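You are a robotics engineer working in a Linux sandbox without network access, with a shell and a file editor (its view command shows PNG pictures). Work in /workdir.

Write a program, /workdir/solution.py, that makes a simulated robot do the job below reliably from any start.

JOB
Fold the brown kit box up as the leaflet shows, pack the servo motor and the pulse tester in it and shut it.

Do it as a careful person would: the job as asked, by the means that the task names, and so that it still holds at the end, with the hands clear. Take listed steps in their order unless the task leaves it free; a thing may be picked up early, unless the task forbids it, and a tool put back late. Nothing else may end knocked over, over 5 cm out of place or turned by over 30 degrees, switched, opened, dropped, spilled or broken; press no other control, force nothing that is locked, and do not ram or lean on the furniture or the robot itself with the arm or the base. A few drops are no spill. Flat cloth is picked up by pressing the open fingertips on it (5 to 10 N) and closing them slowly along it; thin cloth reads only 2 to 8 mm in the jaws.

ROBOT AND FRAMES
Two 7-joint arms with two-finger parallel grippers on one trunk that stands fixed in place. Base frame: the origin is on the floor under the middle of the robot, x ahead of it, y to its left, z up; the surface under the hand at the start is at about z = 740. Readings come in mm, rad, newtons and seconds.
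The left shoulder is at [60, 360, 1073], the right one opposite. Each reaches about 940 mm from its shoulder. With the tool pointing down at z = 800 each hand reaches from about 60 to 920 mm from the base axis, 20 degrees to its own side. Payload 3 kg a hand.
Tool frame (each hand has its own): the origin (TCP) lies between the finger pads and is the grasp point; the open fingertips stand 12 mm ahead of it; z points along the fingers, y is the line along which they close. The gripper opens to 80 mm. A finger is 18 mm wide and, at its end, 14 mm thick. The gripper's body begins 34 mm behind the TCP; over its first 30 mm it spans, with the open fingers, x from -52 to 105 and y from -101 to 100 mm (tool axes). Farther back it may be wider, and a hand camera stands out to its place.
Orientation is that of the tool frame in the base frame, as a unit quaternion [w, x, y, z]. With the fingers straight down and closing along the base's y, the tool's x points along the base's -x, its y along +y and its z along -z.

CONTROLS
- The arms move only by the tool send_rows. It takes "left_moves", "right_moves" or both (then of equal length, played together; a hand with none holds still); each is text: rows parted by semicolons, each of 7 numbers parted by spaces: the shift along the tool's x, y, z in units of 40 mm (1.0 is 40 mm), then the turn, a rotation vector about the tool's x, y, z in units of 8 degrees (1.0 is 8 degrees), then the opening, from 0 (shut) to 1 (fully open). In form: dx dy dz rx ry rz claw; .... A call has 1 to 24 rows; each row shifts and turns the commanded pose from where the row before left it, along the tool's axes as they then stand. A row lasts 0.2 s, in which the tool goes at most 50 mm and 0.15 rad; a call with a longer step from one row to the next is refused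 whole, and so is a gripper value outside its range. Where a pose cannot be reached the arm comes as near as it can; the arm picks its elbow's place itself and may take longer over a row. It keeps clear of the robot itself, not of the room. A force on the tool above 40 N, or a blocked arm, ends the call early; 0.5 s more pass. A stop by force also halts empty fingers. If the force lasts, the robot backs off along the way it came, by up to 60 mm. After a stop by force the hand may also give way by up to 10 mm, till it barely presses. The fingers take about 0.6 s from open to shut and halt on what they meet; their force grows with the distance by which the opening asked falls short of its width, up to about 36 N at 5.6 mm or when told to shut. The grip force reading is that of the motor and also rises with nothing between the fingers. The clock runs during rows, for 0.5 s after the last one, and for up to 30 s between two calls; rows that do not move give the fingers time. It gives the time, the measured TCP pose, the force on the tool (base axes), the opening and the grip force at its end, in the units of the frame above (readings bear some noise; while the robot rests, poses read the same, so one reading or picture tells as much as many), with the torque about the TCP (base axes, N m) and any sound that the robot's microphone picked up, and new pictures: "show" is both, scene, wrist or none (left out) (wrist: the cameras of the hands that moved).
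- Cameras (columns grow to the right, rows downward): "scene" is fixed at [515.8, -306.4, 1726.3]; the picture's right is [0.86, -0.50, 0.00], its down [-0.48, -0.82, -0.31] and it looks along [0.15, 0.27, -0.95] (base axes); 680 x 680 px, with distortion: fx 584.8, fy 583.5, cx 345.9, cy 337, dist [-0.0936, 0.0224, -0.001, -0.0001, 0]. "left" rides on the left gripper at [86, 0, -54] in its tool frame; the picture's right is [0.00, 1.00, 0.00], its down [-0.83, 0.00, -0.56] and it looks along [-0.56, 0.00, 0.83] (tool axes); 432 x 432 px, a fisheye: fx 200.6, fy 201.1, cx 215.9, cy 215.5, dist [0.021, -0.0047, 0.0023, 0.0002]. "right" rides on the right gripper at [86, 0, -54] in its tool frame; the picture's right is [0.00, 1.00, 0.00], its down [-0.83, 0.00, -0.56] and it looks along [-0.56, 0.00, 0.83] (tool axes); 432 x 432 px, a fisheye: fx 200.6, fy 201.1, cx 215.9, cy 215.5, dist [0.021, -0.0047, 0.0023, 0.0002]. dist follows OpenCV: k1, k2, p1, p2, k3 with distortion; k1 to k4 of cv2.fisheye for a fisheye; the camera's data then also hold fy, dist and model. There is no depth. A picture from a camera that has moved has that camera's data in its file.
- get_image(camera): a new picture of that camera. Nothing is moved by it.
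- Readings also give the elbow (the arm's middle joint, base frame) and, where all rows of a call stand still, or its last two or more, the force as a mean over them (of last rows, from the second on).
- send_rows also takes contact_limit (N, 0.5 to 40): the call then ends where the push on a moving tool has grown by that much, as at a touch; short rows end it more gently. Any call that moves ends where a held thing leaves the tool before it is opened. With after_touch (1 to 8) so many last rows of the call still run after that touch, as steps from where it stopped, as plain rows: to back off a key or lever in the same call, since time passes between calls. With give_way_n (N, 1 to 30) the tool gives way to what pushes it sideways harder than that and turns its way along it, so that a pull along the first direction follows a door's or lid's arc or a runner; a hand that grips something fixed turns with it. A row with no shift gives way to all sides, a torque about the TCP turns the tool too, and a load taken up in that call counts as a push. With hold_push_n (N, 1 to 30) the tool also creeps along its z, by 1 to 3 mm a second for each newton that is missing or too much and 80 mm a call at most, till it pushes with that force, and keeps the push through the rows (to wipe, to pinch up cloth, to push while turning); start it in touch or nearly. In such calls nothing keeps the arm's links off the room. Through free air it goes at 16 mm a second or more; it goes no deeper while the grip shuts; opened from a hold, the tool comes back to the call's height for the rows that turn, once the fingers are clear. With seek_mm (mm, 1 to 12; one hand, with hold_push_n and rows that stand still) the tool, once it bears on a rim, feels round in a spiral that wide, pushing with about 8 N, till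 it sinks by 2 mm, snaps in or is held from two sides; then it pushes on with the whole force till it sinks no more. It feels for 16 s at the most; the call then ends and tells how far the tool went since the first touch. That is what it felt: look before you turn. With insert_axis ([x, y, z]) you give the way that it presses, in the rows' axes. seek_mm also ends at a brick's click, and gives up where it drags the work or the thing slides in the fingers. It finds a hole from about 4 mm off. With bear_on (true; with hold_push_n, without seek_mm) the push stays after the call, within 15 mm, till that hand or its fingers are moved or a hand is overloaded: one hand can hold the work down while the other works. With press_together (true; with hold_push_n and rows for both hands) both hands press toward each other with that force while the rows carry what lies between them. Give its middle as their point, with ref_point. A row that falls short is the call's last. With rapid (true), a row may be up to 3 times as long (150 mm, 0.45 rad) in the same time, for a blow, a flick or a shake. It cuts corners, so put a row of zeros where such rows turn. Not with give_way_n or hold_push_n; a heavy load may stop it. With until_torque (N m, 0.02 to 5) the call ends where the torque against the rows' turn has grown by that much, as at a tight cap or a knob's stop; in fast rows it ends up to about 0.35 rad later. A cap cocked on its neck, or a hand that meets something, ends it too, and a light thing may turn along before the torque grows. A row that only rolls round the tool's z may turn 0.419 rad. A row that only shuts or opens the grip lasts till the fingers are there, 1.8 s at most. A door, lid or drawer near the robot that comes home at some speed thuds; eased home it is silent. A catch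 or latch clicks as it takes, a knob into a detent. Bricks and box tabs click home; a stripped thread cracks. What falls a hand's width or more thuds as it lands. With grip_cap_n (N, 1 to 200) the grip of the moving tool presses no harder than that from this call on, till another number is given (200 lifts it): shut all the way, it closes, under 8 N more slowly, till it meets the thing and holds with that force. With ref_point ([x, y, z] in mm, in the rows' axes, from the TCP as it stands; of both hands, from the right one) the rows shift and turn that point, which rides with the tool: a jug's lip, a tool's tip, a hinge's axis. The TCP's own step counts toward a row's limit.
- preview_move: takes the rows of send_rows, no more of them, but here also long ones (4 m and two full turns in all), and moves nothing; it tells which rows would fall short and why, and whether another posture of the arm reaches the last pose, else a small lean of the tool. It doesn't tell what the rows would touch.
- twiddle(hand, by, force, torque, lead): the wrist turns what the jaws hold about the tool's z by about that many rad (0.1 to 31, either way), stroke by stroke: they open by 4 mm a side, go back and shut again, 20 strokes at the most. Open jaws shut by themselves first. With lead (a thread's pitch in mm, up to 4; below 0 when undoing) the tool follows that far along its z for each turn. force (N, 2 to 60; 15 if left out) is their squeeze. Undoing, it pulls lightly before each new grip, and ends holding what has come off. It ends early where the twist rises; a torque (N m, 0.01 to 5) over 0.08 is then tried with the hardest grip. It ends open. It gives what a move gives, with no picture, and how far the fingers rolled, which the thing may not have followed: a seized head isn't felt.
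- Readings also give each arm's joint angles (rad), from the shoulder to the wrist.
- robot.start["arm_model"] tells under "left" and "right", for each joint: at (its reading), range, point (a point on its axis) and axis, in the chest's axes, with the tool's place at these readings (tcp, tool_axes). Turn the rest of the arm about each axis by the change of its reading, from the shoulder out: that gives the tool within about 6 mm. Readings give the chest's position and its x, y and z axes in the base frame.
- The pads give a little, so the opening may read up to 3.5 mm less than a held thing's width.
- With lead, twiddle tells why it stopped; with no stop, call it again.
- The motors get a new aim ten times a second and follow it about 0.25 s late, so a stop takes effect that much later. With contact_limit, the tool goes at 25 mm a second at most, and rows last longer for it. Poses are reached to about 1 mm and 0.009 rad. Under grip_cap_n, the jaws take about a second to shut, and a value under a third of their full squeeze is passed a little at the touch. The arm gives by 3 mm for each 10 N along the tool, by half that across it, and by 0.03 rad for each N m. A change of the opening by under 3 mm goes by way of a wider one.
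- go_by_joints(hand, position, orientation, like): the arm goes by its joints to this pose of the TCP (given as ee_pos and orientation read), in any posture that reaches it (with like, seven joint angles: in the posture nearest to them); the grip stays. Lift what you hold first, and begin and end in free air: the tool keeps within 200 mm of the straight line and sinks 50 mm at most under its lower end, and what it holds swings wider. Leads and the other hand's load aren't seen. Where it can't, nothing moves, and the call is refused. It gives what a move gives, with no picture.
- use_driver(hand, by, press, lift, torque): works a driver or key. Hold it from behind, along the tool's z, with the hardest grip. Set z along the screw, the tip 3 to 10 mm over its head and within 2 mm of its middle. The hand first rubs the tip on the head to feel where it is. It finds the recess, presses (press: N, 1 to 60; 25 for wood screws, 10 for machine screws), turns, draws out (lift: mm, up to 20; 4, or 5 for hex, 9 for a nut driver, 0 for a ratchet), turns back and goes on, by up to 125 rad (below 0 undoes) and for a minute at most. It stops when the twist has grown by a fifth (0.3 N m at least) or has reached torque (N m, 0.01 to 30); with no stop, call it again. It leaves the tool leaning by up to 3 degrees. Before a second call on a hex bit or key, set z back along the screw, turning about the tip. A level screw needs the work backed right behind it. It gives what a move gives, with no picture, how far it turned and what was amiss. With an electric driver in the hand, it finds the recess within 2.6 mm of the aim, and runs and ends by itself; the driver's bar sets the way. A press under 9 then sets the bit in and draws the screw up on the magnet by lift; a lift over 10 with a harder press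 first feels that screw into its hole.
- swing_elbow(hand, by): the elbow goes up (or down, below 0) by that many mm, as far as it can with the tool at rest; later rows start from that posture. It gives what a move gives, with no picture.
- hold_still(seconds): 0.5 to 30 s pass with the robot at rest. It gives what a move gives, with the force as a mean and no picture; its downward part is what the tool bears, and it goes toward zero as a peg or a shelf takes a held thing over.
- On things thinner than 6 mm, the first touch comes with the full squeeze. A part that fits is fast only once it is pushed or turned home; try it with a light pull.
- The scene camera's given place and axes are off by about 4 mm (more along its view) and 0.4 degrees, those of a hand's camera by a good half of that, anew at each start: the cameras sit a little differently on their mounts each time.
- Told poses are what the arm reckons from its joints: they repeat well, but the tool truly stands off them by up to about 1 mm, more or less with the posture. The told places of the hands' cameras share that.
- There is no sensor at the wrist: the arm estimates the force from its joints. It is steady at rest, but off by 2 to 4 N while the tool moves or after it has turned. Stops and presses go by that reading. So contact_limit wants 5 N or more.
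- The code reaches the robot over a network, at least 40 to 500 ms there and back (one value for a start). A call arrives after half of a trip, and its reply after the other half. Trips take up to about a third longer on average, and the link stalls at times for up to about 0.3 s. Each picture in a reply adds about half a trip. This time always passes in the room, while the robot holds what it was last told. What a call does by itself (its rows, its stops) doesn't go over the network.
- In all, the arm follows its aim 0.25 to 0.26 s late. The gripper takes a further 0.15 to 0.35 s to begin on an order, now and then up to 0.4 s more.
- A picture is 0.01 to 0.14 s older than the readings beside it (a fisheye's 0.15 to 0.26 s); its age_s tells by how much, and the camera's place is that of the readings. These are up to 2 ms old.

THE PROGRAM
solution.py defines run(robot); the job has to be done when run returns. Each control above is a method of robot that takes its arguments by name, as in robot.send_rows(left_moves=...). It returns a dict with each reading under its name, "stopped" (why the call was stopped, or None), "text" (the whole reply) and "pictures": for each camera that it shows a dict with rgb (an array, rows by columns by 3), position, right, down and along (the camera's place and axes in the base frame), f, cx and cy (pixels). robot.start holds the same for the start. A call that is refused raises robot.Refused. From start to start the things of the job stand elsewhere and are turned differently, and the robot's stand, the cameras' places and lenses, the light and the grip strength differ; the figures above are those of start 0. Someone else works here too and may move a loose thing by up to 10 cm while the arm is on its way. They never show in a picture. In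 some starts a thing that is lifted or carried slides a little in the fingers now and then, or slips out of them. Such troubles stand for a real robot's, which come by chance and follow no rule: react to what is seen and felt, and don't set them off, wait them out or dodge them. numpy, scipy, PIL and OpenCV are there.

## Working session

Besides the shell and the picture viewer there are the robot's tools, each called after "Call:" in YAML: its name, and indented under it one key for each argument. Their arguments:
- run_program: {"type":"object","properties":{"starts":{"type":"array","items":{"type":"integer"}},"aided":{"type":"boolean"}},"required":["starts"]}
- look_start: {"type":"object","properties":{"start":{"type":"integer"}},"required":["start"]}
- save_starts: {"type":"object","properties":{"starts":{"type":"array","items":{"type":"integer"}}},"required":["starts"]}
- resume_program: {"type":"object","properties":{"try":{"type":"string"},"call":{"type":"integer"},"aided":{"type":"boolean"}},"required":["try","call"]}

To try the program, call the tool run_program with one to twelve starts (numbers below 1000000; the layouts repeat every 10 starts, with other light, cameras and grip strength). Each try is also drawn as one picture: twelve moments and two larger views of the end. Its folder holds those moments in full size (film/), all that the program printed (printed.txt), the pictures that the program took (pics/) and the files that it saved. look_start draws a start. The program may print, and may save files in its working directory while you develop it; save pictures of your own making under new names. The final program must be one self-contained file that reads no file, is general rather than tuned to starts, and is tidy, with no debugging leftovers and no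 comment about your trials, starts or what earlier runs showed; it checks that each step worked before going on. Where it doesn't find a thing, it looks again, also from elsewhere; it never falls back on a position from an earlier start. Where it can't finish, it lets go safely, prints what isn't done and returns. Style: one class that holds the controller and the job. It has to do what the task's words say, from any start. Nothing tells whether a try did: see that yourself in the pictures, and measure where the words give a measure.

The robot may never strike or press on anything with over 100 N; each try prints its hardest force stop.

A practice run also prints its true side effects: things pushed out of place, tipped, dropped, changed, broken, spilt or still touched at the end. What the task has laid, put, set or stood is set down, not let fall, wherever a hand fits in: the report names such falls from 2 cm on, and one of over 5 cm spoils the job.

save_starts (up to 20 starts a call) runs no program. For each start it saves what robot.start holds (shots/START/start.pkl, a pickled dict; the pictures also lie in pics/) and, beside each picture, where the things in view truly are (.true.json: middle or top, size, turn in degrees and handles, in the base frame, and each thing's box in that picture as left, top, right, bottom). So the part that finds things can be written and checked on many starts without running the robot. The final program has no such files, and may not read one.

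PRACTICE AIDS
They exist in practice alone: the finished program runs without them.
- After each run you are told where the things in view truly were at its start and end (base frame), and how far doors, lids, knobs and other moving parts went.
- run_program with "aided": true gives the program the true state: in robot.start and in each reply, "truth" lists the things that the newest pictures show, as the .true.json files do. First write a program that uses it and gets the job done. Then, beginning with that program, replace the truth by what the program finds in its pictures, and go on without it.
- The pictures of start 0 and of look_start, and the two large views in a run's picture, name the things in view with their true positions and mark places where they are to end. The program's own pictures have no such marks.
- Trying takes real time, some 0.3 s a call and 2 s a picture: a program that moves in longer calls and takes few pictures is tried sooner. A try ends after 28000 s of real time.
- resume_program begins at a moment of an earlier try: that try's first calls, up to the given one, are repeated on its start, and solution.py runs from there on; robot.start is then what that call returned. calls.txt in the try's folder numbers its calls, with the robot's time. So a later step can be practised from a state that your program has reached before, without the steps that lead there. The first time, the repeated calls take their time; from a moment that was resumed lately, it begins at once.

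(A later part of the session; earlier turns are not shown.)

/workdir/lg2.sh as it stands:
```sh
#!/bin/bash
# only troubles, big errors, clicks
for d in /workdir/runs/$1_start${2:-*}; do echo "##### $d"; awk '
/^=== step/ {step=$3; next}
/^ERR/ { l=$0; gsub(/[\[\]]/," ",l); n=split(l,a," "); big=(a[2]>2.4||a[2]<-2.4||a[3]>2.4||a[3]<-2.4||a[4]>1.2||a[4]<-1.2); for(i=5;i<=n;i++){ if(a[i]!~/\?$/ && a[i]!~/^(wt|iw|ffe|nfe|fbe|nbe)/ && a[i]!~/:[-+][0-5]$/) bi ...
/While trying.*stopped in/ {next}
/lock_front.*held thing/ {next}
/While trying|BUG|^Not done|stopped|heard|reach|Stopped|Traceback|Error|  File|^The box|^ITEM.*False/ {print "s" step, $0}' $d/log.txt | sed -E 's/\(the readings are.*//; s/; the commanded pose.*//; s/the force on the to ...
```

Call:
run_program:
  starts: [30,31,32,33,34,35,36,37,38,39]
  aided: true

```text
start 30: the program ran to its end; ended at 653 s after 293 calls; force stops 0; side effects: none; picture: runs/041_start30/film.png
truly, at the start (base frame, mm): brown kit box middle [680.0, -113.0, 741.0], turned 177.0 degrees; servo motor middle [675.0, 140.0, 750.0], turned 103.0 degrees; brown kit box inside top [680.0, -115.0, 743.0], turned 177.0 degrees; pulse tester middle [881.0, 118.0, 750.0], turned -160.0 degrees; brown kit box right back ear middle [569.0, -218.0, 741.0], turned to 0.0 degrees (shut 90.0, open 0.0); brown kit box right side middle [574.0, -108.0, 741.0], turned to 0.0 degrees (shut 90.0, open 0.0); clogged carbon filter middle [660.0, 310.0, 754.0], turned -99.0 degrees; brown kit box right lid wing middle [574.0, -328.0, 741.0], turned to 0.0 degrees (shut 90.0, open 0.0); brown kit box back wall middle [675.0, -224.0, 741.0], turned to -0.0 degrees (shut 90.0, open 0.0); brown kit box inner wall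 middle [687.0, 52.0, 741.0], turned to 0.0 degrees (shut 90.0, open 0.0); brown kit box right front ear middle [579.0, 4.0, 741.0], turned to -0.0 degrees (shut 90.0, open 0.0); brown kit box wall top middle [686.0, 25.0, 741.0], turned to -0.0 degrees (shut 90.0, open 0.0); brown kit box lid middle [670.0, -329.0, 741.0], turned to 0.0 degrees (shut 90.0, open 0.0); white knob nut middle [800.0, 415.0, 823.0], turned -90.0 degrees; brown kit box front wall middle [685.0, -2.0, 741.0], turned to -0.0 degrees (shut 90.0, open 0.0); brown kit box left back ear middle [780.0, -228.0, 741.0], turned to 0.0 degrees (shut 90.0, open 0.0)
truly, at the end (base frame, mm): brown kit box middle [648.0, -38.0, 741.0], turned 180.0 degrees; brown kit box inside top [648.0, -39.0, 743.0], turned 180.0 degrees; clogged carbon filter middle [660.0, 310.0, 754.0], turned -99.0 degrees; white knob nut middle [800.0, 415.0, 823.0], turned -90.0 degrees; absorber grille middle [800.0, 490.0, 822.0], turned -90.0 degrees; brown kit box back wall middle [647.0, -125.0, 766.0], turned to 87.5 degrees (shut 90.0, open 0.0); white knob nut middle [800.0, 565.0, 823.0], turned -90.0 degrees; smoke absorber middle [800.0, 490.0, 783.0], turned -90.0 degrees; brown kit box right lid wing middle [573.0, -41.0, 769.0], turned to 95.5 degrees (shut 90.0, open 0.0); brown kit box right side middle [566.0, -37.0, 766.0], turned to 90.0 degrees (shut 90.0, open 0.0); brown kit box wall top middle [648.0, 46.0, 790.0], turned to 76.7 degrees (shut 90.0, open 0.0); brown kit box lid middle [648.0, -45.0, 788.0], turned to 93.5 degrees (shut 90.0, open 0.0)
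truly, parts that move: brown kit box right back ear turns from 90 (shut) to 0 (open) degrees: 0 at the start, -25.9 to 166.5 on the way, 89.4 at the end; brown kit box right side turns from 90 (shut) to 0 (open) degrees: 0 at the start, 0 to 146 on the way, 90 at the end; brown kit box right lid wing turns from 90 (shut) to 0 (open) degrees: 0 at the start, 0 to 172 on the way, 95.5 at the end; brown kit box back wall turns from 90 (shut) to 0 (open) degrees: -0 at the start, -1.9 to 90.5 on the way, 87.5 at the end; brown kit box inner wall turns from 90 (shut) to 0 (open) degrees: 0 at the start, 0 to 120.9 on the way, 102.2 at the end; brown kit box right front ear turns from 90 (shut) to 0 (open) degrees: -0 at the start, -25.9 to 156.6 on the way, 89.6 at the end; brown kit box wall top turns from 90 (shut) to 0 (open) degrees: -0 at the start, -0.3 to 80.5 on the way, 76.7 at the end; brown kit box lid turns from 90 (shut) to 0 (open) degrees: 0 at the start, -0.9 to 93.5 on the way, 93.5 at the end

start 31: the program ran to its end; ended at 684 s after 296 calls; force stops 0; side effects: none; picture: runs/041_start31/film.png
truly, at the start (base frame, mm): brown kit box middle [742.0, -58.0, 741.0], turned -178.0 degrees; servo motor middle [632.0, 201.0, 750.0], turned 151.0 degrees; brown kit box inside top [742.0, -59.0, 743.0], turned -178.0 degrees; pulse tester middle [740.0, 195.0, 750.0], turned -61.0 degrees; brown kit box right lid wing middle [655.0, -281.0, 741.0], turned to 0.0 degrees (shut 90.0, open 0.0); brown kit box right back ear middle [641.0, -172.0, 741.0], turned to 0.0 degrees (shut 90.0, open 0.0); brown kit box lid middle [750.0, -274.0, 741.0], turned to 0.0 degrees (shut 90.0, open 0.0); brown kit box lid flap middle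 [754.0, -374.0, 741.0], turned to 0.0 degrees (shut 90.0, open 0.0); brown kit box back wall middle [746.0, -168.0, 741.0], turned to -0.0 degrees (shut 90.0, open 0.0); brown kit box left lid wing middle [846.0, -273.0, 741.0], turned to 0.0 degrees (shut 90.0, open 0.0); clogged carbon filter middle [660.0, 360.0, 754.0], turned -99.0 degrees; brown kit box right side middle [636.0, -62.0, 741.0], turned to 0.0 degrees (shut 90.0, open 0.0); brown kit box left back ear middle [851.0, -163.0, 741.0], turned to 0.0 degrees (shut 90.0, open 0.0); white knob nut middle [800.0, 465.0, 823.0], turned -90.0 degrees; brown kit box inner wall middle [735.0, 107.0, 741.0], turned to 0.0 degrees (shut 90.0, open 0.0); brown kit box right front ear middle [632.0, 51.0, 741.0], turned to -0.0 degrees (shut 90.0, open 0.0)
truly, at the end (base frame, mm): brown kit box middle [649.0, -38.0, 741.0], turned 180.0 degrees; brown kit box inside top [649.0, -40.0, 743.0], turned 180.0 degrees; clogged carbon filter middle [660.0, 360.0, 754.0], turned -99.0 degrees; white knob nut middle [800.0, 465.0, 823.0], turned -90.0 degrees; brown kit box back wall middle [649.0, -126.0, 766.0], turned to 87.5 degrees (shut 90.0, open 0.0); absorber grille middle [800.0, 540.0, 822.0], turned -90.0 degrees; smoke absorber middle [800.0, 540.0, 783.0], turned -90.0 degrees; white knob nut middle [800.0, 615.0, 823.0], turned -90.0 degrees; brown kit box right lid wing middle [574.0, -42.0, 769.0], turned to 95.5 degrees (shut 90.0, open 0.0); brown kit box right side middle [568.0, -38.0, 766.0], turned to 90.4 degrees (shut 90.0, open 0.0); brown kit box wall top middle [649.0, 45.0, 790.0], turned to 77.8 degrees (shut 90.0, open 0.0); brown kit box lid middle [649.0, -45.0, 787.0], turned to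 93.9 degrees (shut 90.0, open 0.0)
truly, parts that move: brown kit box right lid wing turns from 90 (shut) to 0 (open) degrees: 0 at the start, 0 to 172 on the way, 95.5 at the end; brown kit box right back ear turns from 90 (shut) to 0 (open) degrees: 0 at the start, -26.6 to 166.8 on the way, 89.4 at the end; brown kit box lid turns from 90 (shut) to 0 (open) degrees: 0 at the start, -0.8 to 93.9 on the way, 93.9 at the end; brown kit box lid flap turns from 90 (shut) to 0 (open) degrees: 0 at the start, 0 to 91.3 on the way, 85.8 at the end; brown kit box back wall turns from 90 (shut) to 0 (open) degrees: -0 at the start, -1.7 to 90.5 on the way, 87.5 at the end; brown kit box left lid wing turns from 90 (shut) to 0 (open) degrees: 0 at the start, 0 to 172 on the way, 94.9 at the end; brown kit box right side turns from 90 (shut) to 0 (open) degrees: 0 at the start, 0 to 146.3 on the way, 90.4 at the end; brown kit box left back ear turns from 90 (shut) to 0 (open) degrees: 0 at the start, -27.9 to 161.9 on the way, 89.7 at the end

start 32: the program ran to its end; ended at 744 s after 336 calls; force stops 0; side effects: none; picture: runs/041_start32/film.png
truly, at the start (base frame, mm): brown kit box middle [663.0, -180.0, 741.0], turned 175.0 degrees; servo motor middle [893.0, -98.0, 750.0], turned 45.0 degrees; brown kit box inside top [662.0, -182.0, 743.0], turned 175.0 degrees; pulse tester middle [853.0, 9.0, 750.0], turned 151.0 degrees; white knob nut middle [800.0, 265.0, 823.0], turned -90.0 degrees; clogged carbon filter middle [660.0, 160.0, 754.0], turned -99.0 degrees; absorber grille middle [800.0, 340.0, 822.0], turned -90.0 degrees; brown kit box right lid wing middle [547.0, -390.0, 741.0], turned to 0.0 degrees (shut 90.0,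 open 0.0); brown kit box lid middle [642.0, -396.0, 741.0], turned to 0.0 degrees (shut 90.0, open 0.0); brown kit box right back ear middle [547.0, -280.0, 741.0], turned to 0.0 degrees (shut 90.0, open 0.0); white knob nut middle [800.0, 415.0, 823.0], turned -90.0 degrees; smoke absorber middle [800.0, 340.0, 783.0], turned -90.0 degrees; brown kit box lid flap middle [633.0, -496.0, 741.0], turned to 0.0 degrees (shut 90.0, open 0.0); brown kit box back wall middle [652.0, -291.0, 741.0], turned to -0.0 degrees (shut 90.0, open 0.0); brown kit box left lid wing middle [737.0, -408.0, 741.0], turned to 0.0 degrees (shut 90.0, open 0.0); brown kit box inner wall middle [678.0, -16.0, 741.0], turned to 0.0 degrees (shut 90.0, open 0.0)
truly, at the end (base frame, mm): brown kit box middle [645.0, -39.0, 741.0], turned 180.0 degrees; brown kit box inside top [645.0, -40.0, 743.0], turned 180.0 degrees; absorber grille middle [800.0, 340.0, 822.0], turned -90.0 degrees; white knob nut middle [800.0, 265.0, 823.0], turned -90.0 degrees; clogged carbon filter middle [660.0, 160.0, 754.0], turned -99.0 degrees; brown kit box back wall middle [645.0, -126.0, 766.0], turned to 87.5 degrees (shut 90.0, open 0.0); smoke absorber middle [800.0, 340.0, 783.0], turned -90.0 degrees; brown kit box right lid wing middle [570.0, -43.0, 769.0], turned to 95.6 degrees (shut 90.0, open 0.0); brown kit box right side middle [564.0, -38.0, 766.0], turned to 90.9 degrees (shut 90.0, open 0.0); brown kit box wall top middle [646.0, 45.0, 790.0], turned to 76.3 degrees (shut 90.0, open 0.0); brown kit box lid middle [645.0, -46.0, 787.0], turned to 94.1 degrees (shut 90.0, open 0.0)
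truly, parts that move: brown kit box right lid wing turns from 90 (shut) to 0 (open) degrees: 0 at the start, 0 to 172 on the way, 95.6 at the end; brown kit box lid turns from 90 (shut) to 0 (open) degrees: 0 at the start, -0.8 to 94.1 on the way, 94.1 at the end; brown kit box right back ear turns from 90 (shut) to 0 (open) degrees: 0 at the start, -26.2 to 163.4 on the way, 89.5 at the end; brown kit box lid flap turns from 90 (shut) to 0 (open) degrees: 0 at the start, 0 to 92.7 on the way, 85.7 at the end; brown kit box back wall turns from 90 (shut) to 0 (open) degrees: -0 at the start, -1.8 to 90.5 on the way, 87.5 at the end; brown kit box left lid wing turns from 90 (shut) to 0 (open) degrees: 0 at the start, 0 to 172 on the way, 95.3 at the end; brown kit box inner wall turns from 90 (shut) to 0 (open) degrees: 0 at the start, 0 to 121.8 on the way, 102.6 at the end; brown kit box right side turns from 90 (shut) to 0 (open) degrees: -0 at the start, -0 to 146.1 on the way, 90.9 at the end

start 33: the program ran to its end; ended at 676 s after 287 calls; force stops 0; side effects: none; picture: runs/041_start33/film.png
truly, at the start (base frame, mm): brown kit box middle [671.0, 14.0, 741.0], turned -167.0 degrees; servo motor middle [756.0, 218.0, 750.0], turned -95.0 degrees; brown kit box inside top [671.0, 12.0, 743.0], turned -167.0 degrees; pulse tester middle [882.0, 136.0, 750.0], turned -103.0 degrees; brown kit box right back ear middle [592.0, -117.0, 741.0], turned to 0.0 degrees (shut 90.0, open 0.0); brown kit box right lid wing middle [625.0, -221.0, 741.0], turned to 0.0 degrees (shut 90.0, open 0.0); brown kit box back wall middle [695.0, -95.0, 741.0], turned to -0.0 degrees (shut 90.0, open 0.0); brown kit box lid middle [718.0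, -198.0, 741.0], turned to 0.0 degrees (shut 90.0, open 0.0); brown kit box right side middle [568.0, -9.0, 741.0], turned to 0.0 degrees (shut 90.0, open 0.0); brown kit box right front ear middle [543.0, 100.0, 741.0], turned to -0.0 degrees (shut 90.0, open 0.0); brown kit box inner wall middle [635.0, 175.0, 741.0], turned to 0.0 degrees (shut 90.0, open 0.0); clogged carbon filter middle [660.0, 410.0, 754.0], turned -99.0 degrees; brown kit box wall top middle [641.0, 148.0, 741.0], turned to -0.0 degrees (shut 90.0, open 0.0); brown kit box lid flap middle [740.0, -296.0, 741.0], turned to 0.0 degrees (shut 90.0, open 0.0); brown kit box left back ear middle [798.0, -71.0, 741.0], turned to 0.0 degrees (shut 90.0, open 0.0); brown kit box left lid wing middle [812.0, -180.0, 741.0], turned to 0.0 degrees (shut 90.0, open 0.0)
truly, at the end (base frame, mm): brown kit box middle [648.0, -35.0, 741.0], turned 180.0 degrees; brown kit box inside top [648.0, -37.0, 743.0], turned 180.0 degrees; clogged carbon filter middle [660.0, 410.0, 754.0], turned -99.0 degrees; white knob nut middle [800.0, 515.0, 823.0], turned -90.0 degrees; brown kit box back wall middle [648.0, -123.0, 766.0], turned to 87.5 degrees (shut 90.0, open 0.0); absorber grille middle [800.0, 590.0, 822.0], turned -90.0 degrees; brown kit box right lid wing middle [573.0, -39.0, 770.0], turned to 95.9 degrees (shut 90.0, open 0.0); brown kit box wall top middle [649.0, 48.0, 790.0], turned to 79.0 degrees (shut 90.0, open 0.0); smoke absorber middle [800.0, 590.0, 783.0], turned -90.0 degrees; brown kit box right side middle [567.0, -35.0, 766.0], turned to 90.8 degrees (shut 90.0, open 0.0)
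truly, parts that move: brown kit box right back ear turns from 90 (shut) to 0 (open) degrees: 0 at the start, -27.9 to 166 on the way, 89.5 at the end; brown kit box right lid wing turns from 90 (shut) to 0 (open) degrees: 0 at the start, 0 to 172 on the way, 95.9 at the end; brown kit box back wall turns from 90 (shut) to 0 (open) degrees: -0 at the start, -1.7 to 90.5 on the way, 87.5 at the end; brown kit box lid turns from 90 (shut) to 0 (open) degrees: 0 at the start, -0.7 to 93.5 on the way, 93.5 at the end; brown kit box right side turns from 90 (shut) to 0 (open) degrees: 0 at the start, 0 to 147 on the way, 90.8 at the end; brown kit box right front ear turns from 90 (shut) to 0 (open) degrees: -0 at the start, -27.9 to 157 on the way, 89.6 at the end; brown kit box inner wall turns from 90 (shut) to 0 (open) degrees: 0 at the start, 0 to 120.4 on the way, 100 at the end; brown kit box wall top turns from 90 (shut) to 0 (open) degrees: -0 at the start, -0.2 to 81.5 on the way, 79 at the end

start 34: the program ran to its end; ended at 838 s after 379 calls; force stops 0; side effects: none; picture: runs/041_start34/film.png
truly, at the start (base frame, mm): brown kit box middle [750.0, -248.0, 741.0], turned -177.0 degrees; servo motor middle [620.0, 98.0, 750.0], turned -50.0 degrees; brown kit box inside top [750.0, -250.0, 743.0], turned -177.0 degrees; pulse tester middle [769.0, 0.0, 750.0], turned -99.0 degrees; clogged carbon filter middle [660.0, 260.0, 754.0], turned -99.0 degrees; brown kit box right back ear middle [651.0, -364.0, 741.0], turned to 0.0 degrees (shut 90.0, open 0.0); brown kit box right side middle [645.0, -254.0, 741.0], turned to 0.0 degrees (shut 90.0, open 0.0); white knob nut middle [800.0, 365.0, 823.0], turned -90.0 degrees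; brown kit box right lid wing middle [667.0, -473.0, 741.0], turned to 0.0 degrees (shut 90.0, open 0.0); brown kit box back wall middle [756.0, -359.0, 741.0], turned to -0.0 degrees (shut 90.0, open 0.0); brown kit box right front ear middle [639.0, -142.0, 741.0], turned to -0.0 degrees (shut 90.0, open 0.0); brown kit box lid middle [762.0, -464.0, 741.0], turned to 0.0 degrees (shut 90.0, open 0.0); absorber grille middle [800.0, 440.0, 822.0], turned -90.0 degrees; brown kit box front wall middle [744.0, -138.0, 741.0], turned to -0.0 degrees (shut 90.0, open 0.0); brown kit box inner wall middle [741.0, -83.0, 741.0], turned to 0.0 degrees (shut 90.0, open 0.0); brown kit box left back ear middle [862.0, -352.0, 741.0], turned to 0.0 degrees (shut 90.0, open 0.0)
truly, at the end (base frame, mm): brown kit box middle [648.0, -38.0, 741.0], turned 180.0 degrees; brown kit box inside top [648.0, -40.0, 743.0], turned 180.0 degrees; clogged carbon filter middle [660.0, 260.0, 754.0], turned -99.0 degrees; white knob nut middle [800.0, 365.0, 823.0], turned -90.0 degrees; absorber grille middle [800.0, 440.0, 822.0], turned -90.0 degrees; white knob nut middle [800.0, 515.0, 823.0], turned -90.0 degrees; brown kit box back wall middle [648.0, -126.0, 766.0], turned to 87.4 degrees (shut 90.0, open 0.0); smoke absorber middle [800.0, 440.0, 783.0], turned -90.0 degrees; brown kit box right lid wing middle [573.0, -42.0, 770.0], turned to 95.7 degrees (shut 90.0, open 0.0); brown kit box right side middle [567.0, -38.0, 766.0], turned to 90.5 degrees (shut 90.0, open 0.0); brown kit box wall top middle [649.0, 46.0, 790.0], turned to 79.0 degrees (shut 90.0, open 0.0); brown kit box lid middle [648.0, -45.0, 788.0], turned to 93.2 degrees (shut 90.0, open 0.0)
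truly, parts that move: brown kit box right back ear turns from 90 (shut) to 0 (open) degrees: 0 at the start, -27.9 to 162.3 on the way, 91.1 at the end; brown kit box right side turns from 90 (shut) to 0 (open) degrees: 0 at the start, 0 to 146.8 on the way, 90.5 at the end; brown kit box right lid wing turns from 90 (shut) to 0 (open) degrees: 0 at the start, 0 to 172 on the way, 95.7 at the end; brown kit box back wall turns from 90 (shut) to 0 (open) degrees: -0 at the start, -1.8 to 90.5 on the way, 87.4 at the end; brown kit box right front ear turns from 90 (shut) to 0 (open) degrees: -0 at the start, -27.9 to 159.6 on the way, 89.6 at the end; brown kit box lid turns from 90 (shut) to 0 (open) degrees: 0 at the start, -0.8 to 93.2 on the way, 93.2 at the end; brown kit box front wall turns from 90 (shut) to 0 (open) degrees: -0 at the start, -0 to 93.6 on the way, 89.5 at the end; brown kit box inner wall turns from 90 (shut) to 0 (open) degrees: 0 at the start, 0 to 120.9 on the way, 100 at the end

start 35: the program ran to its end; ended at 774 s after 321 calls; force stops 0; side effects: none; picture: runs/041_start35/film.png
truly, at the start (base frame, mm): brown kit box middle [709.0, -165.0, 741.0], turned -174.0 degrees; servo motor middle [801.0, 134.0, 750.0], turned 85.0 degrees; brown kit box inside top [709.0, -167.0, 743.0], turned -174.0 degrees; pulse tester middle [710.0, 130.0, 750.0], turned -145.0 degrees; clogged carbon filter middle [710.0, 310.0, 754.0], turned -99.0 degrees; brown kit box right back ear middle [615.0, -285.0, 741.0], turned to 0.0 degrees (shut 90.0, open 0.0); brown kit box right side middle [604.0, -176.0, 741.0], turned to 0.0 degrees (shut 90.0, open 0.0); white knob nut middle [850.0, 415.0, 823.0], turned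 -90.0 degrees; brown kit box inner wall middle [693.0, -1.0, 741.0], turned to 0.0 degrees (shut 90.0, open 0.0); brown kit box right lid wing middle [636.0, -393.0, 741.0], turned to 0.0 degrees (shut 90.0, open 0.0); brown kit box right front ear middle [593.0, -64.0, 741.0], turned to -0.0 degrees (shut 90.0, open 0.0); brown kit box wall top middle [696.0, -28.0, 741.0], turned to -0.0 degrees (shut 90.0, open 0.0); absorber grille middle [850.0, 490.0, 822.0], turned -90.0 degrees; brown kit box back wall middle [720.0, -275.0, 741.0], turned to -0.0 degrees (shut 90.0, open 0.0); brown kit box front wall middle [698.0, -55.0, 741.0], turned to -0.0 degrees (shut 90.0, open 0.0); smoke absorber middle [850.0, 490.0, 783.0], turned -90.0 degrees
truly, at the end (base frame, mm): brown kit box inside top [696.0, 14.0, 743.0], turned -180.0 degrees; clogged carbon filter middle [710.0, 310.0, 754.0], turned -99.0 degrees; white knob nut middle [850.0, 415.0, 823.0], turned -90.0 degrees; brown kit box wall top middle [696.0, 99.0, 790.0], turned to 76.9 degrees (shut 90.0, open 0.0); absorber grille middle [850.0, 490.0, 822.0], turned -90.0 degrees; brown kit box front wall middle [696.0, 103.0, 766.0], turned to 89.6 degrees (shut 90.0, open 0.0); brown kit box inner wall middle [696.0, 96.0, 767.0], turned to 102.3 degrees (shut 90.0, open 0.0); brown kit box lid flap middle [696.0, 91.0, 766.0], turned to 85.4 degrees (shut 90.0, open 0.0); white knob nut middle [850.0, 565.0, 823.0], turned -90.0 degrees
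truly, parts that move: brown kit box right back ear turns from 90 (shut) to 0 (open) degrees: 0 at the start, -25.4 to 164.3 on the way, 89.5 at the end; brown kit box right side turns from 90 (shut) to 0 (open) degrees: 0 at the start, 0 to 145.8 on the way, 90.7 at the end; brown kit box inner wall turns from 90 (shut) to 0 (open) degrees: 0 at the start, 0 to 121.2 on the way, 102.3 at the end; brown kit box right lid wing turns from 90 (shut) to 0 (open) degrees: 0 at the start, 0 to 172 on the way, 95.9 at the end; brown kit box right front ear turns from 90 (shut) to 0 (open) degrees: -0 at the start, -25.4 to 157.3 on the way, 89.6 at the end; brown kit box wall top turns from 90 (shut) to 0 (open) degrees: -0 at the start, -0.2 to 80.8 on the way, 76.9 at the end; brown kit box back wall turns from 90 (shut) to 0 (open) degrees: -0 at the start, -1.8 to 90.5 on the way, 87.5 at the end; brown kit box front wall turns from 90 (shut) to 0 (open) degrees: -0 at the start, -0 to 93.4 on the way, 89.6 at the end

start 36: the program ran to its end; ended at 676 s after 300 calls; force stops 0; side effects: none; picture: runs/041_start36/film.png
truly, at the start (base frame, mm): brown kit box middle [738.0, -176.0, 741.0], turned 173.0 degrees; servo motor middle [603.0, 4.0, 750.0], turned -48.0 degrees; brown kit box inside top [738.0, -178.0, 743.0], turned 173.0 degrees; pulse tester middle [651.0, 122.0, 750.0], turned 85.0 degrees; clogged carbon filter middle [660.0, 310.0, 754.0], turned -99.0 degrees; brown kit box right back ear middle [620.0, -272.0, 741.0], turned to 0.0 degrees (shut 90.0, open 0.0); white knob nut middle [800.0, 415.0, 823.0], turned -90.0 degrees; brown kit box right side middle [634.0, -162.0, 741.0], turned to 0.0 degrees (shut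 90.0, open 0.0); brown kit box right lid wing middle [615.0, -381.0, 741.0], turned to 0.0 degrees (shut 90.0, open 0.0); brown kit box back wall middle [724.0, -286.0, 741.0], turned to -0.0 degrees (shut 90.0, open 0.0); absorber grille middle [800.0, 490.0, 822.0], turned -90.0 degrees; brown kit box lid middle [711.0, -390.0, 741.0], turned to 0.0 degrees (shut 90.0, open 0.0); brown kit box right front ear middle [648.0, -51.0, 741.0], turned to -0.0 degrees (shut 90.0, open 0.0); smoke absorber middle [800.0, 490.0, 783.0], turned -90.0 degrees; white knob nut middle [800.0, 565.0, 823.0], turned -90.0 degrees; brown kit box lid flap middle [698.0, -491.0, 741.0], turned to 0.0 degrees (shut 90.0, open 0.0)
truly, at the end (base frame, mm): brown kit box middle [648.0, -37.0, 741.0], turned -180.0 degrees; brown kit box inside top [648.0, -39.0, 743.0], turned -180.0 degrees; clogged carbon filter middle [660.0, 310.0, 754.0], turned -99.0 degrees; white knob nut middle [800.0, 415.0, 823.0], turned -90.0 degrees; absorber grille middle [800.0, 490.0, 822.0], turned -90.0 degrees; brown kit box back wall middle [648.0, -125.0, 766.0], turned to 87.5 degrees (shut 90.0, open 0.0); white knob nut middle [800.0, 565.0, 823.0], turned -90.0 degrees; smoke absorber middle [800.0, 490.0, 783.0], turned -90.0 degrees; brown kit box right lid wing middle [573.0, -41.0, 769.0], turned to 95.7 degrees (shut 90.0, open 0.0); brown kit box right side middle [567.0, -37.0, 766.0], turned to 90.3 degrees (shut 90.0, open 0.0); brown kit box wall top middle [648.0, 46.0, 790.0], turned to 76.4 degrees (shut 90.0, open 0.0)
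truly, parts that move: brown kit box right back ear turns from 90 (shut) to 0 (open) degrees: 0 at the start, -29.3 to 162.4 on the way, 89.4 at the end; brown kit box right side turns from 90 (shut) to 0 (open) degrees: 0 at the start, 0 to 147.5 on the way, 90.3 at the end; brown kit box right lid wing turns from 90 (shut) to 0 (open) degrees: 0 at the start, 0 to 172 on the way, 95.7 at the end; brown kit box back wall turns from 90 (shut) to 0 (open) degrees: -0 at the start, -1.7 to 90.5 on the way, 87.5 at the end; brown kit box lid turns from 90 (shut) to 0 (open) degrees: 0 at the start, -0.8 to 93.9 on the way, 93.9 at the end; brown kit box right front ear turns from 90 (shut) to 0 (open) degrees: -0 at the start, -29.4 to 158.6 on the way, 89.6 at the end; brown kit box lid flap turns from 90 (shut) to 0 (open) degrees: 0 at the start, 0 to 91.8 on the way, 85.8 at the end; brown kit box inner wall turns from 90 (shut) to 0 (open) degrees: 0 at the start, 0 to 121.9 on the way, 102.6 at the end

start 37: the program ran to its end; ended at 740 s after 321 calls; force stops 0; side effects: none; picture: runs/041_start37/film.png
truly, at the start (base frame, mm): brown kit box middle [712.0, 0.0, 741.0], turned -164.0 degrees; servo motor middle [734.0, 214.0, 750.0], turned 170.0 degrees; brown kit box inside top [712.0, -2.0, 743.0], turned -164.0 degrees; pulse tester middle [828.0, 304.0, 750.0], turned 115.0 degrees; brown kit box right side middle [610.0, -30.0, 741.0], turned to -0.0 degrees (shut 90.0, open 0.0); clogged carbon filter middle [660.0, 410.0, 754.0], turned -99.0 degrees; brown kit box right back ear middle [641.0, -136.0, 741.0], turned to 0.0 degrees (shut 90.0, open 0.0); brown kit box right front ear middle [579.0, 78.0, 741.0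], turned to -0.0 degrees (shut 90.0, open 0.0); brown kit box inner wall middle [666.0, 158.0, 741.0], turned to 0.0 degrees (shut 90.0, open 0.0); brown kit box right lid wing middle [681.0, -238.0, 741.0], turned to 0.0 degrees (shut 90.0, open 0.0); brown kit box back wall middle [742.0, -107.0, 741.0], turned to -0.0 degrees (shut 90.0, open 0.0); brown kit box wall top middle [673.0, 132.0, 741.0], turned to 0.0 degrees (shut 90.0, open 0.0); brown kit box front wall middle [681.0, 106.0, 741.0], turned to -0.0 degrees (shut 90.0, open 0.0); white knob nut middle [800.0, 515.0, 823.0], turned -90.0 degrees; brown kit box lid middle [772.0, -208.0, 741.0], turned to 0.0 degrees (shut 90.0, open 0.0)
truly, at the end (base frame, mm): brown kit box middle [648.0, -37.0, 741.0], turned -180.0 degrees; brown kit box inside top [648.0, -38.0, 743.0], turned -180.0 degrees; clogged carbon filter middle [660.0, 410.0, 754.0], turned -99.0 degrees; white knob nut middle [800.0, 515.0, 823.0], turned -90.0 degrees; brown kit box back wall middle [648.0, -124.0, 766.0], turned to 87.5 degrees (shut 90.0, open 0.0); absorber grille middle [800.0, 590.0, 822.0], turned -90.0 degrees; brown kit box right lid wing middle [573.0, -41.0, 769.0], turned to 95.5 degrees (shut 90.0, open 0.0); brown kit box right side middle [567.0, -37.0, 766.0], turned to 90.3 degrees (shut 90.0, open 0.0); brown kit box wall top middle [648.0, 47.0, 790.0], turned to 78.5 degrees (shut 90.0, open 0.0); smoke absorber middle [800.0, 590.0, 783.0], turned -90.0 degrees
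truly, parts that move: brown kit box right side turns from 90 (shut) to 0 (open) degrees: -0 at the start, -0 to 146 on the way, 90.3 at the end; brown kit box right back ear turns from 90 (shut) to 0 (open) degrees: 0 at the start, -25.8 to 163 on the way, 89.4 at the end; brown kit box right front ear turns from 90 (shut) to 0 (open) degrees: -0 at the start, -25.8 to 157.8 on the way, 89.6 at the end; brown kit box inner wall turns from 90 (shut) to 0 (open) degrees: 0 at the start, 0 to 121.1 on the way, 100.5 at the end; brown kit box right lid wing turns from 90 (shut) to 0 (open) degrees: 0 at the start, 0 to 172 on the way, 95.5 at the end; brown kit box back wall turns from 90 (shut) to 0 (open) degrees: -0 at the start, -1.9 to 90.5 on the way, 87.5 at the end; brown kit box wall top turns from 90 (shut) to 0 (open) degrees: 0 at the start, -0.2 to 82.8 on the way, 78.5 at the end; brown kit box front wall turns from 90 (shut) to 0 (open) degrees: -0 at the start, -0 to 93.2 on the way, 89.5 at the end

start 38: the program ran to its end; ended at 680 s after 305 calls; force stops 0; side effects: none; picture: runs/041_start38/film.png
truly, at the start (base frame, mm): brown kit box middle [666.0, -11.0, 741.0], turned -178.0 degrees; servo motor middle [846.0, 310.0, 750.0], turned 101.0 degrees; brown kit box inside top [666.0, -13.0, 743.0], turned -178.0 degrees; pulse tester middle [815.0, 200.0, 750.0], turned -75.0 degrees; clogged carbon filter middle [660.0, 410.0, 754.0], turned -99.0 degrees; brown kit box right back ear middle [565.0, -126.0, 741.0], turned to 0.0 degrees (shut 90.0, open 0.0); brown kit box right lid wing middle [579.0, -235.0, 741.0], turned to 0.0 degrees (shut 90.0, open 0.0); brown kit box lid middle [675.0, -228.0, 741.0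], turned to 0.0 degrees (shut 90.0, open 0.0); brown kit box back wall middle [671.0, -122.0, 741.0], turned to -0.0 degrees (shut 90.0, open 0.0); brown kit box right side middle [561.0, -16.0, 741.0], turned to 0.0 degrees (shut 90.0, open 0.0); brown kit box right front ear middle [556.0, 97.0, 741.0], turned to -0.0 degrees (shut 90.0, open 0.0); brown kit box inner wall middle [660.0, 154.0, 741.0], turned to 0.0 degrees (shut 90.0, open 0.0); brown kit box lid flap middle [679.0, -328.0, 741.0], turned to 0.0 degrees (shut 90.0, open 0.0); brown kit box wall top middle [661.0, 127.0, 741.0], turned to -0.0 degrees (shut 90.0, open 0.0); brown kit box left lid wing middle [771.0, -227.0, 741.0], turned to 0.0 degrees (shut 90.0, open 0.0); white knob nut middle [800.0, 515.0, 823.0], turned -90.0 degrees
truly, at the end (base frame, mm): brown kit box middle [647.0, -36.0, 741.0], turned -180.0 degrees; brown kit box inside top [647.0, -38.0, 743.0], turned -180.0 degrees; clogged carbon filter middle [660.0, 410.0, 754.0], turned -99.0 degrees; white knob nut middle [800.0, 515.0, 823.0], turned -90.0 degrees; brown kit box back wall middle [647.0, -124.0, 766.0], turned to 87.4 degrees (shut 90.0, open 0.0); absorber grille middle [800.0, 590.0, 822.0], turned -90.0 degrees; brown kit box right lid wing middle [572.0, -41.0, 770.0], turned to 95.5 degrees (shut 90.0, open 0.0); brown kit box right side middle [566.0, -37.0, 766.0], turned to 90.8 degrees (shut 90.0, open 0.0); brown kit box wall top middle [647.0, 47.0, 790.0], turned to 77.1 degrees (shut 90.0, open 0.0); smoke absorber middle [800.0, 590.0, 783.0], turned -90.0 degrees; brown kit box lid middle [647.0, -43.0, 788.0], turned to 93.3 degrees (shut 90.0, open 0.0)
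truly, parts that move: brown kit box right back ear turns from 90 (shut) to 0 (open) degrees: 0 at the start, -28.3 to 166.8 on the way, 89.5 at the end; brown kit box right lid wing turns from 90 (shut) to 0 (open) degrees: 0 at the start, 0 to 172 on the way, 95.5 at the end; brown kit box lid turns from 90 (shut) to 0 (open) degrees: 0 at the start, -0.8 to 93.3 on the way, 93.3 at the end; brown kit box back wall turns from 90 (shut) to 0 (open) degrees: -0 at the start, -1.7 to 90.5 on the way, 87.4 at the end; brown kit box right side turns from 90 (shut) to 0 (open) degrees: 0 at the start, 0 to 147.1 on the way, 90.8 at the end; brown kit box right front ear turns from 90 (shut) to 0 (open) degrees: -0 at the start, -28.3 to 158.9 on the way, 89.6 at the end; brown kit box inner wall turns from 90 (shut) to 0 (open) degrees: 0 at the start, 0 to 121.5 on the way, 101.9 at the end; brown kit box lid flap turns from 90 (shut) to 0 (open) degrees: 0 at the start, 0 to 91.3 on the way, 86.4 at the end

start 39: the program ran to its end; ended at 682 s after 303 calls; force stops 0; side effects: none; picture: runs/041_start39/film.png
truly, at the start (base frame, mm): brown kit box middle [713.0, -223.0, 741.0], turned -167.0 degrees; servo motor middle [676.0, 27.0, 750.0], turned -173.0 degrees; brown kit box inside top [714.0, -225.0, 743.0], turned -167.0 degrees; pulse tester middle [802.0, 64.0, 750.0], turned 172.0 degrees; clogged carbon filter middle [660.0, 260.0, 754.0], turned -99.0 degrees; brown kit box right back ear middle [636.0, -354.0, 741.0], turned to 0.0 degrees (shut 90.0, open 0.0); brown kit box right side middle [610.0, -247.0, 741.0], turned to 0.0 degrees (shut 90.0, open 0.0); brown kit box inner wall middle [676.0, -62.0, 741.0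], turned to 0.0 degrees (shut 90.0, open 0.0); brown kit box right lid wing middle [670.0, -458.0, 741.0], turned to 0.0 degrees (shut 90.0, open 0.0); brown kit box wall top middle [682.0, -88.0, 741.0], turned to -0.0 degrees (shut 90.0, open 0.0); brown kit box back wall middle [739.0, -331.0, 741.0], turned to -0.0 degrees (shut 90.0, open 0.0); brown kit box right front ear middle [585.0, -137.0, 741.0], turned to -0.0 degrees (shut 90.0, open 0.0); brown kit box front wall middle [688.0, -115.0, 741.0], turned to -0.0 degrees (shut 90.0, open 0.0); white knob nut middle [800.0, 365.0, 823.0], turned -90.0 degrees; brown kit box lid middle [762.0, -434.0, 741.0], turned to 0.0 degrees (shut 90.0, open 0.0); brown kit box left front ear middle [791.0, -89.0, 741.0], turned to -0.0 degrees (shut 90.0, open 0.0)
truly, at the end (base frame, mm): brown kit box middle [646.0, -38.0, 741.0], turned 180.0 degrees; brown kit box inside top [646.0, -39.0, 743.0], turned 180.0 degrees; clogged carbon filter middle [660.0, 260.0, 754.0], turned -99.0 degrees; white knob nut middle [800.0, 365.0, 823.0], turned -90.0 degrees; absorber grille middle [800.0, 440.0, 822.0], turned -90.0 degrees; brown kit box back wall middle [646.0, -125.0, 766.0], turned to 87.4 degrees (shut 90.0, open 0.0); smoke absorber middle [800.0, 440.0, 783.0], turned -90.0 degrees; brown kit box right lid wing middle [571.0, -41.0, 771.0], turned to 95.7 degrees (shut 90.0, open 0.0); brown kit box right side middle [565.0, -37.0, 766.0], turned to 91.3 degrees (shut 90.0, open 0.0); brown kit box wall top middle [646.0, 46.0, 790.0], turned to 79.7 degrees (shut 90.0, open 0.0); brown kit box lid middle [646.0, -45.0, 789.0], turned to 92.8 degrees (shut 90.0, open 0.0)
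truly, parts that move: brown kit box right back ear turns from 90 (shut) to 0 (open) degrees: 0 at the start, -26.8 to 167.1 on the way, 89.5 at the end; brown kit box right side turns from 90 (shut) to 0 (open) degrees: 0 at the start, 0 to 146.3 on the way, 91.3 at the end; brown kit box inner wall turns from 90 (shut) to 0 (open) degrees: 0 at the start, 0 to 122.2 on the way, 99.3 at the end; brown kit box right lid wing turns from 90 (shut) to 0 (open) degrees: 0 at the start, 0 to 172 on the way, 95.7 at the end; brown kit box wall top turns from 90 (shut) to 0 (open) degrees: -0 at the start, -0.2 to 82.1 on the way, 79.7 at the end; brown kit box back wall turns from 90 (shut) to 0 (open) degrees: -0 at the start, -1.7 to 90.5 on the way, 87.4 at the end; brown kit box right front ear turns from 90 (shut) to 0 (open) degrees: -0 at the start, -26.8 to 156.5 on the way, 89.6 at the end; brown kit box front wall turns from 90 (shut) to 0 (open) degrees: -0 at the start, -0 to 93 on the way, 89.5 at the end
```

```bash
cd /workdir; ./lg2.sh 041 '*' 170 | grep -v 'heard: click, click' | sed 's/ [a-z]*:[+-][0-9]*?//g'; for d in runs/041_*; do echo $d $(grep ITEM $d/log.txt | awk '{k=$2; l[k]=$0} END{for(k in l) print l[k]}' | sed 's/.*truth//'); done
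```

```text
##### /workdir/runs/041_start30
s19 The box is folded, packed and shut.
##### /workdir/runs/041_start31
s12 ERR [ 1.1  0.  -0.1] nfe:-6 wt:-7 iw:-20 lid:+6 
s19 The box is folded, packed and shut.
##### /workdir/runs/041_start32
s1 ITEM servo motor False None truth [893. -98.  45.] tilt 0
s6 ITEM servo motor False [ 896.8 -102.1   32. ] truth [893. -98.  45.] tilt 0
s19 The box is folded, packed and shut.
##### /workdir/runs/041_start33
s13 ERR [ 1.3 -2.6 -0.5] ffe:-4 nfe:-5 wt:-12 iw:-6 
s19 The box is folded, packed and shut.
##### /workdir/runs/041_start34
s15 While trying to pack the servo motor: the servo motor is not between the fingers
s19 The box is folded, packed and shut.
##### /workdir/runs/041_start35
s16 ITEM servo motor False [804.6 133.1  85. ] truth [590. -24.  88.] tilt 0
s18 ERR [ 0.  -0.2 -0.1] ffe:-4 wt:-12 iw:-16 flap:-20 
s19 The box is folded, packed and shut.
##### /workdir/runs/041_start36
s19 The box is folded, packed and shut.
##### /workdir/runs/041_start37
s15   [252 t=574] pack>set_down l[713.2 206.3 793. ] F[-1.9 -0.1  0.4] o2 stopped in row 8 (left hand): the held thing left the tool
s15 ITEM servo motor False [745.5 256.6 170. ] truth [735. 255. 175.] tilt 0
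s15   [266 t=608] pack>set_down l[572.  -10.2 814.1] F[-2.   0.3  2.8] o2 stopped in row 22 (left hand): the held thing left the tool
s19 The box is folded, packed and shut.
##### /workdir/runs/041_start38
s14 ITEM servo motor False [859.9 312.8  12. ] truth [846. 310. 101.] tilt 0
s16 ITEM servo motor False [816.5 310.7 102. ] truth [540. -71.  82.] tilt 0
s19 The box is folded, packed and shut.
##### /workdir/runs/041_start39
s19 The box is folded, packed and shut.
runs/041_start30 [570. -9. 88.] tilt 0 [571. -79. 90.] tilt 0
runs/041_start31 [572. -10. 89.] tilt 0 [572. -76. -91.] tilt 0
runs/041_start32 [569. -8. 89.] tilt 0 [572. -75. 90.] tilt 0
runs/041_start33 [579. -6. -92.] tilt 0 [578. -71. -91.] tilt 0
runs/041_start34 [574. -7. -93.] tilt 0 [573. -75. -91.] tilt 0
runs/041_start35 [590. -24. 88.] tilt 0 [621. 43. -90.] tilt 0
runs/041_start36 [572. -74. -94.] tilt 0 [572. -7. 1.] tilt 0
runs/041_start37 [571. -6. 91.] tilt 0 [573. -75. 90.] tilt 0
runs/041_start38 [540. -71. 82.] tilt 0 [572. -7. -90.] tilt 0
runs/041_start39 [577. -8. 80.] tilt 0 [575. -75. 88.] tilt 0
```

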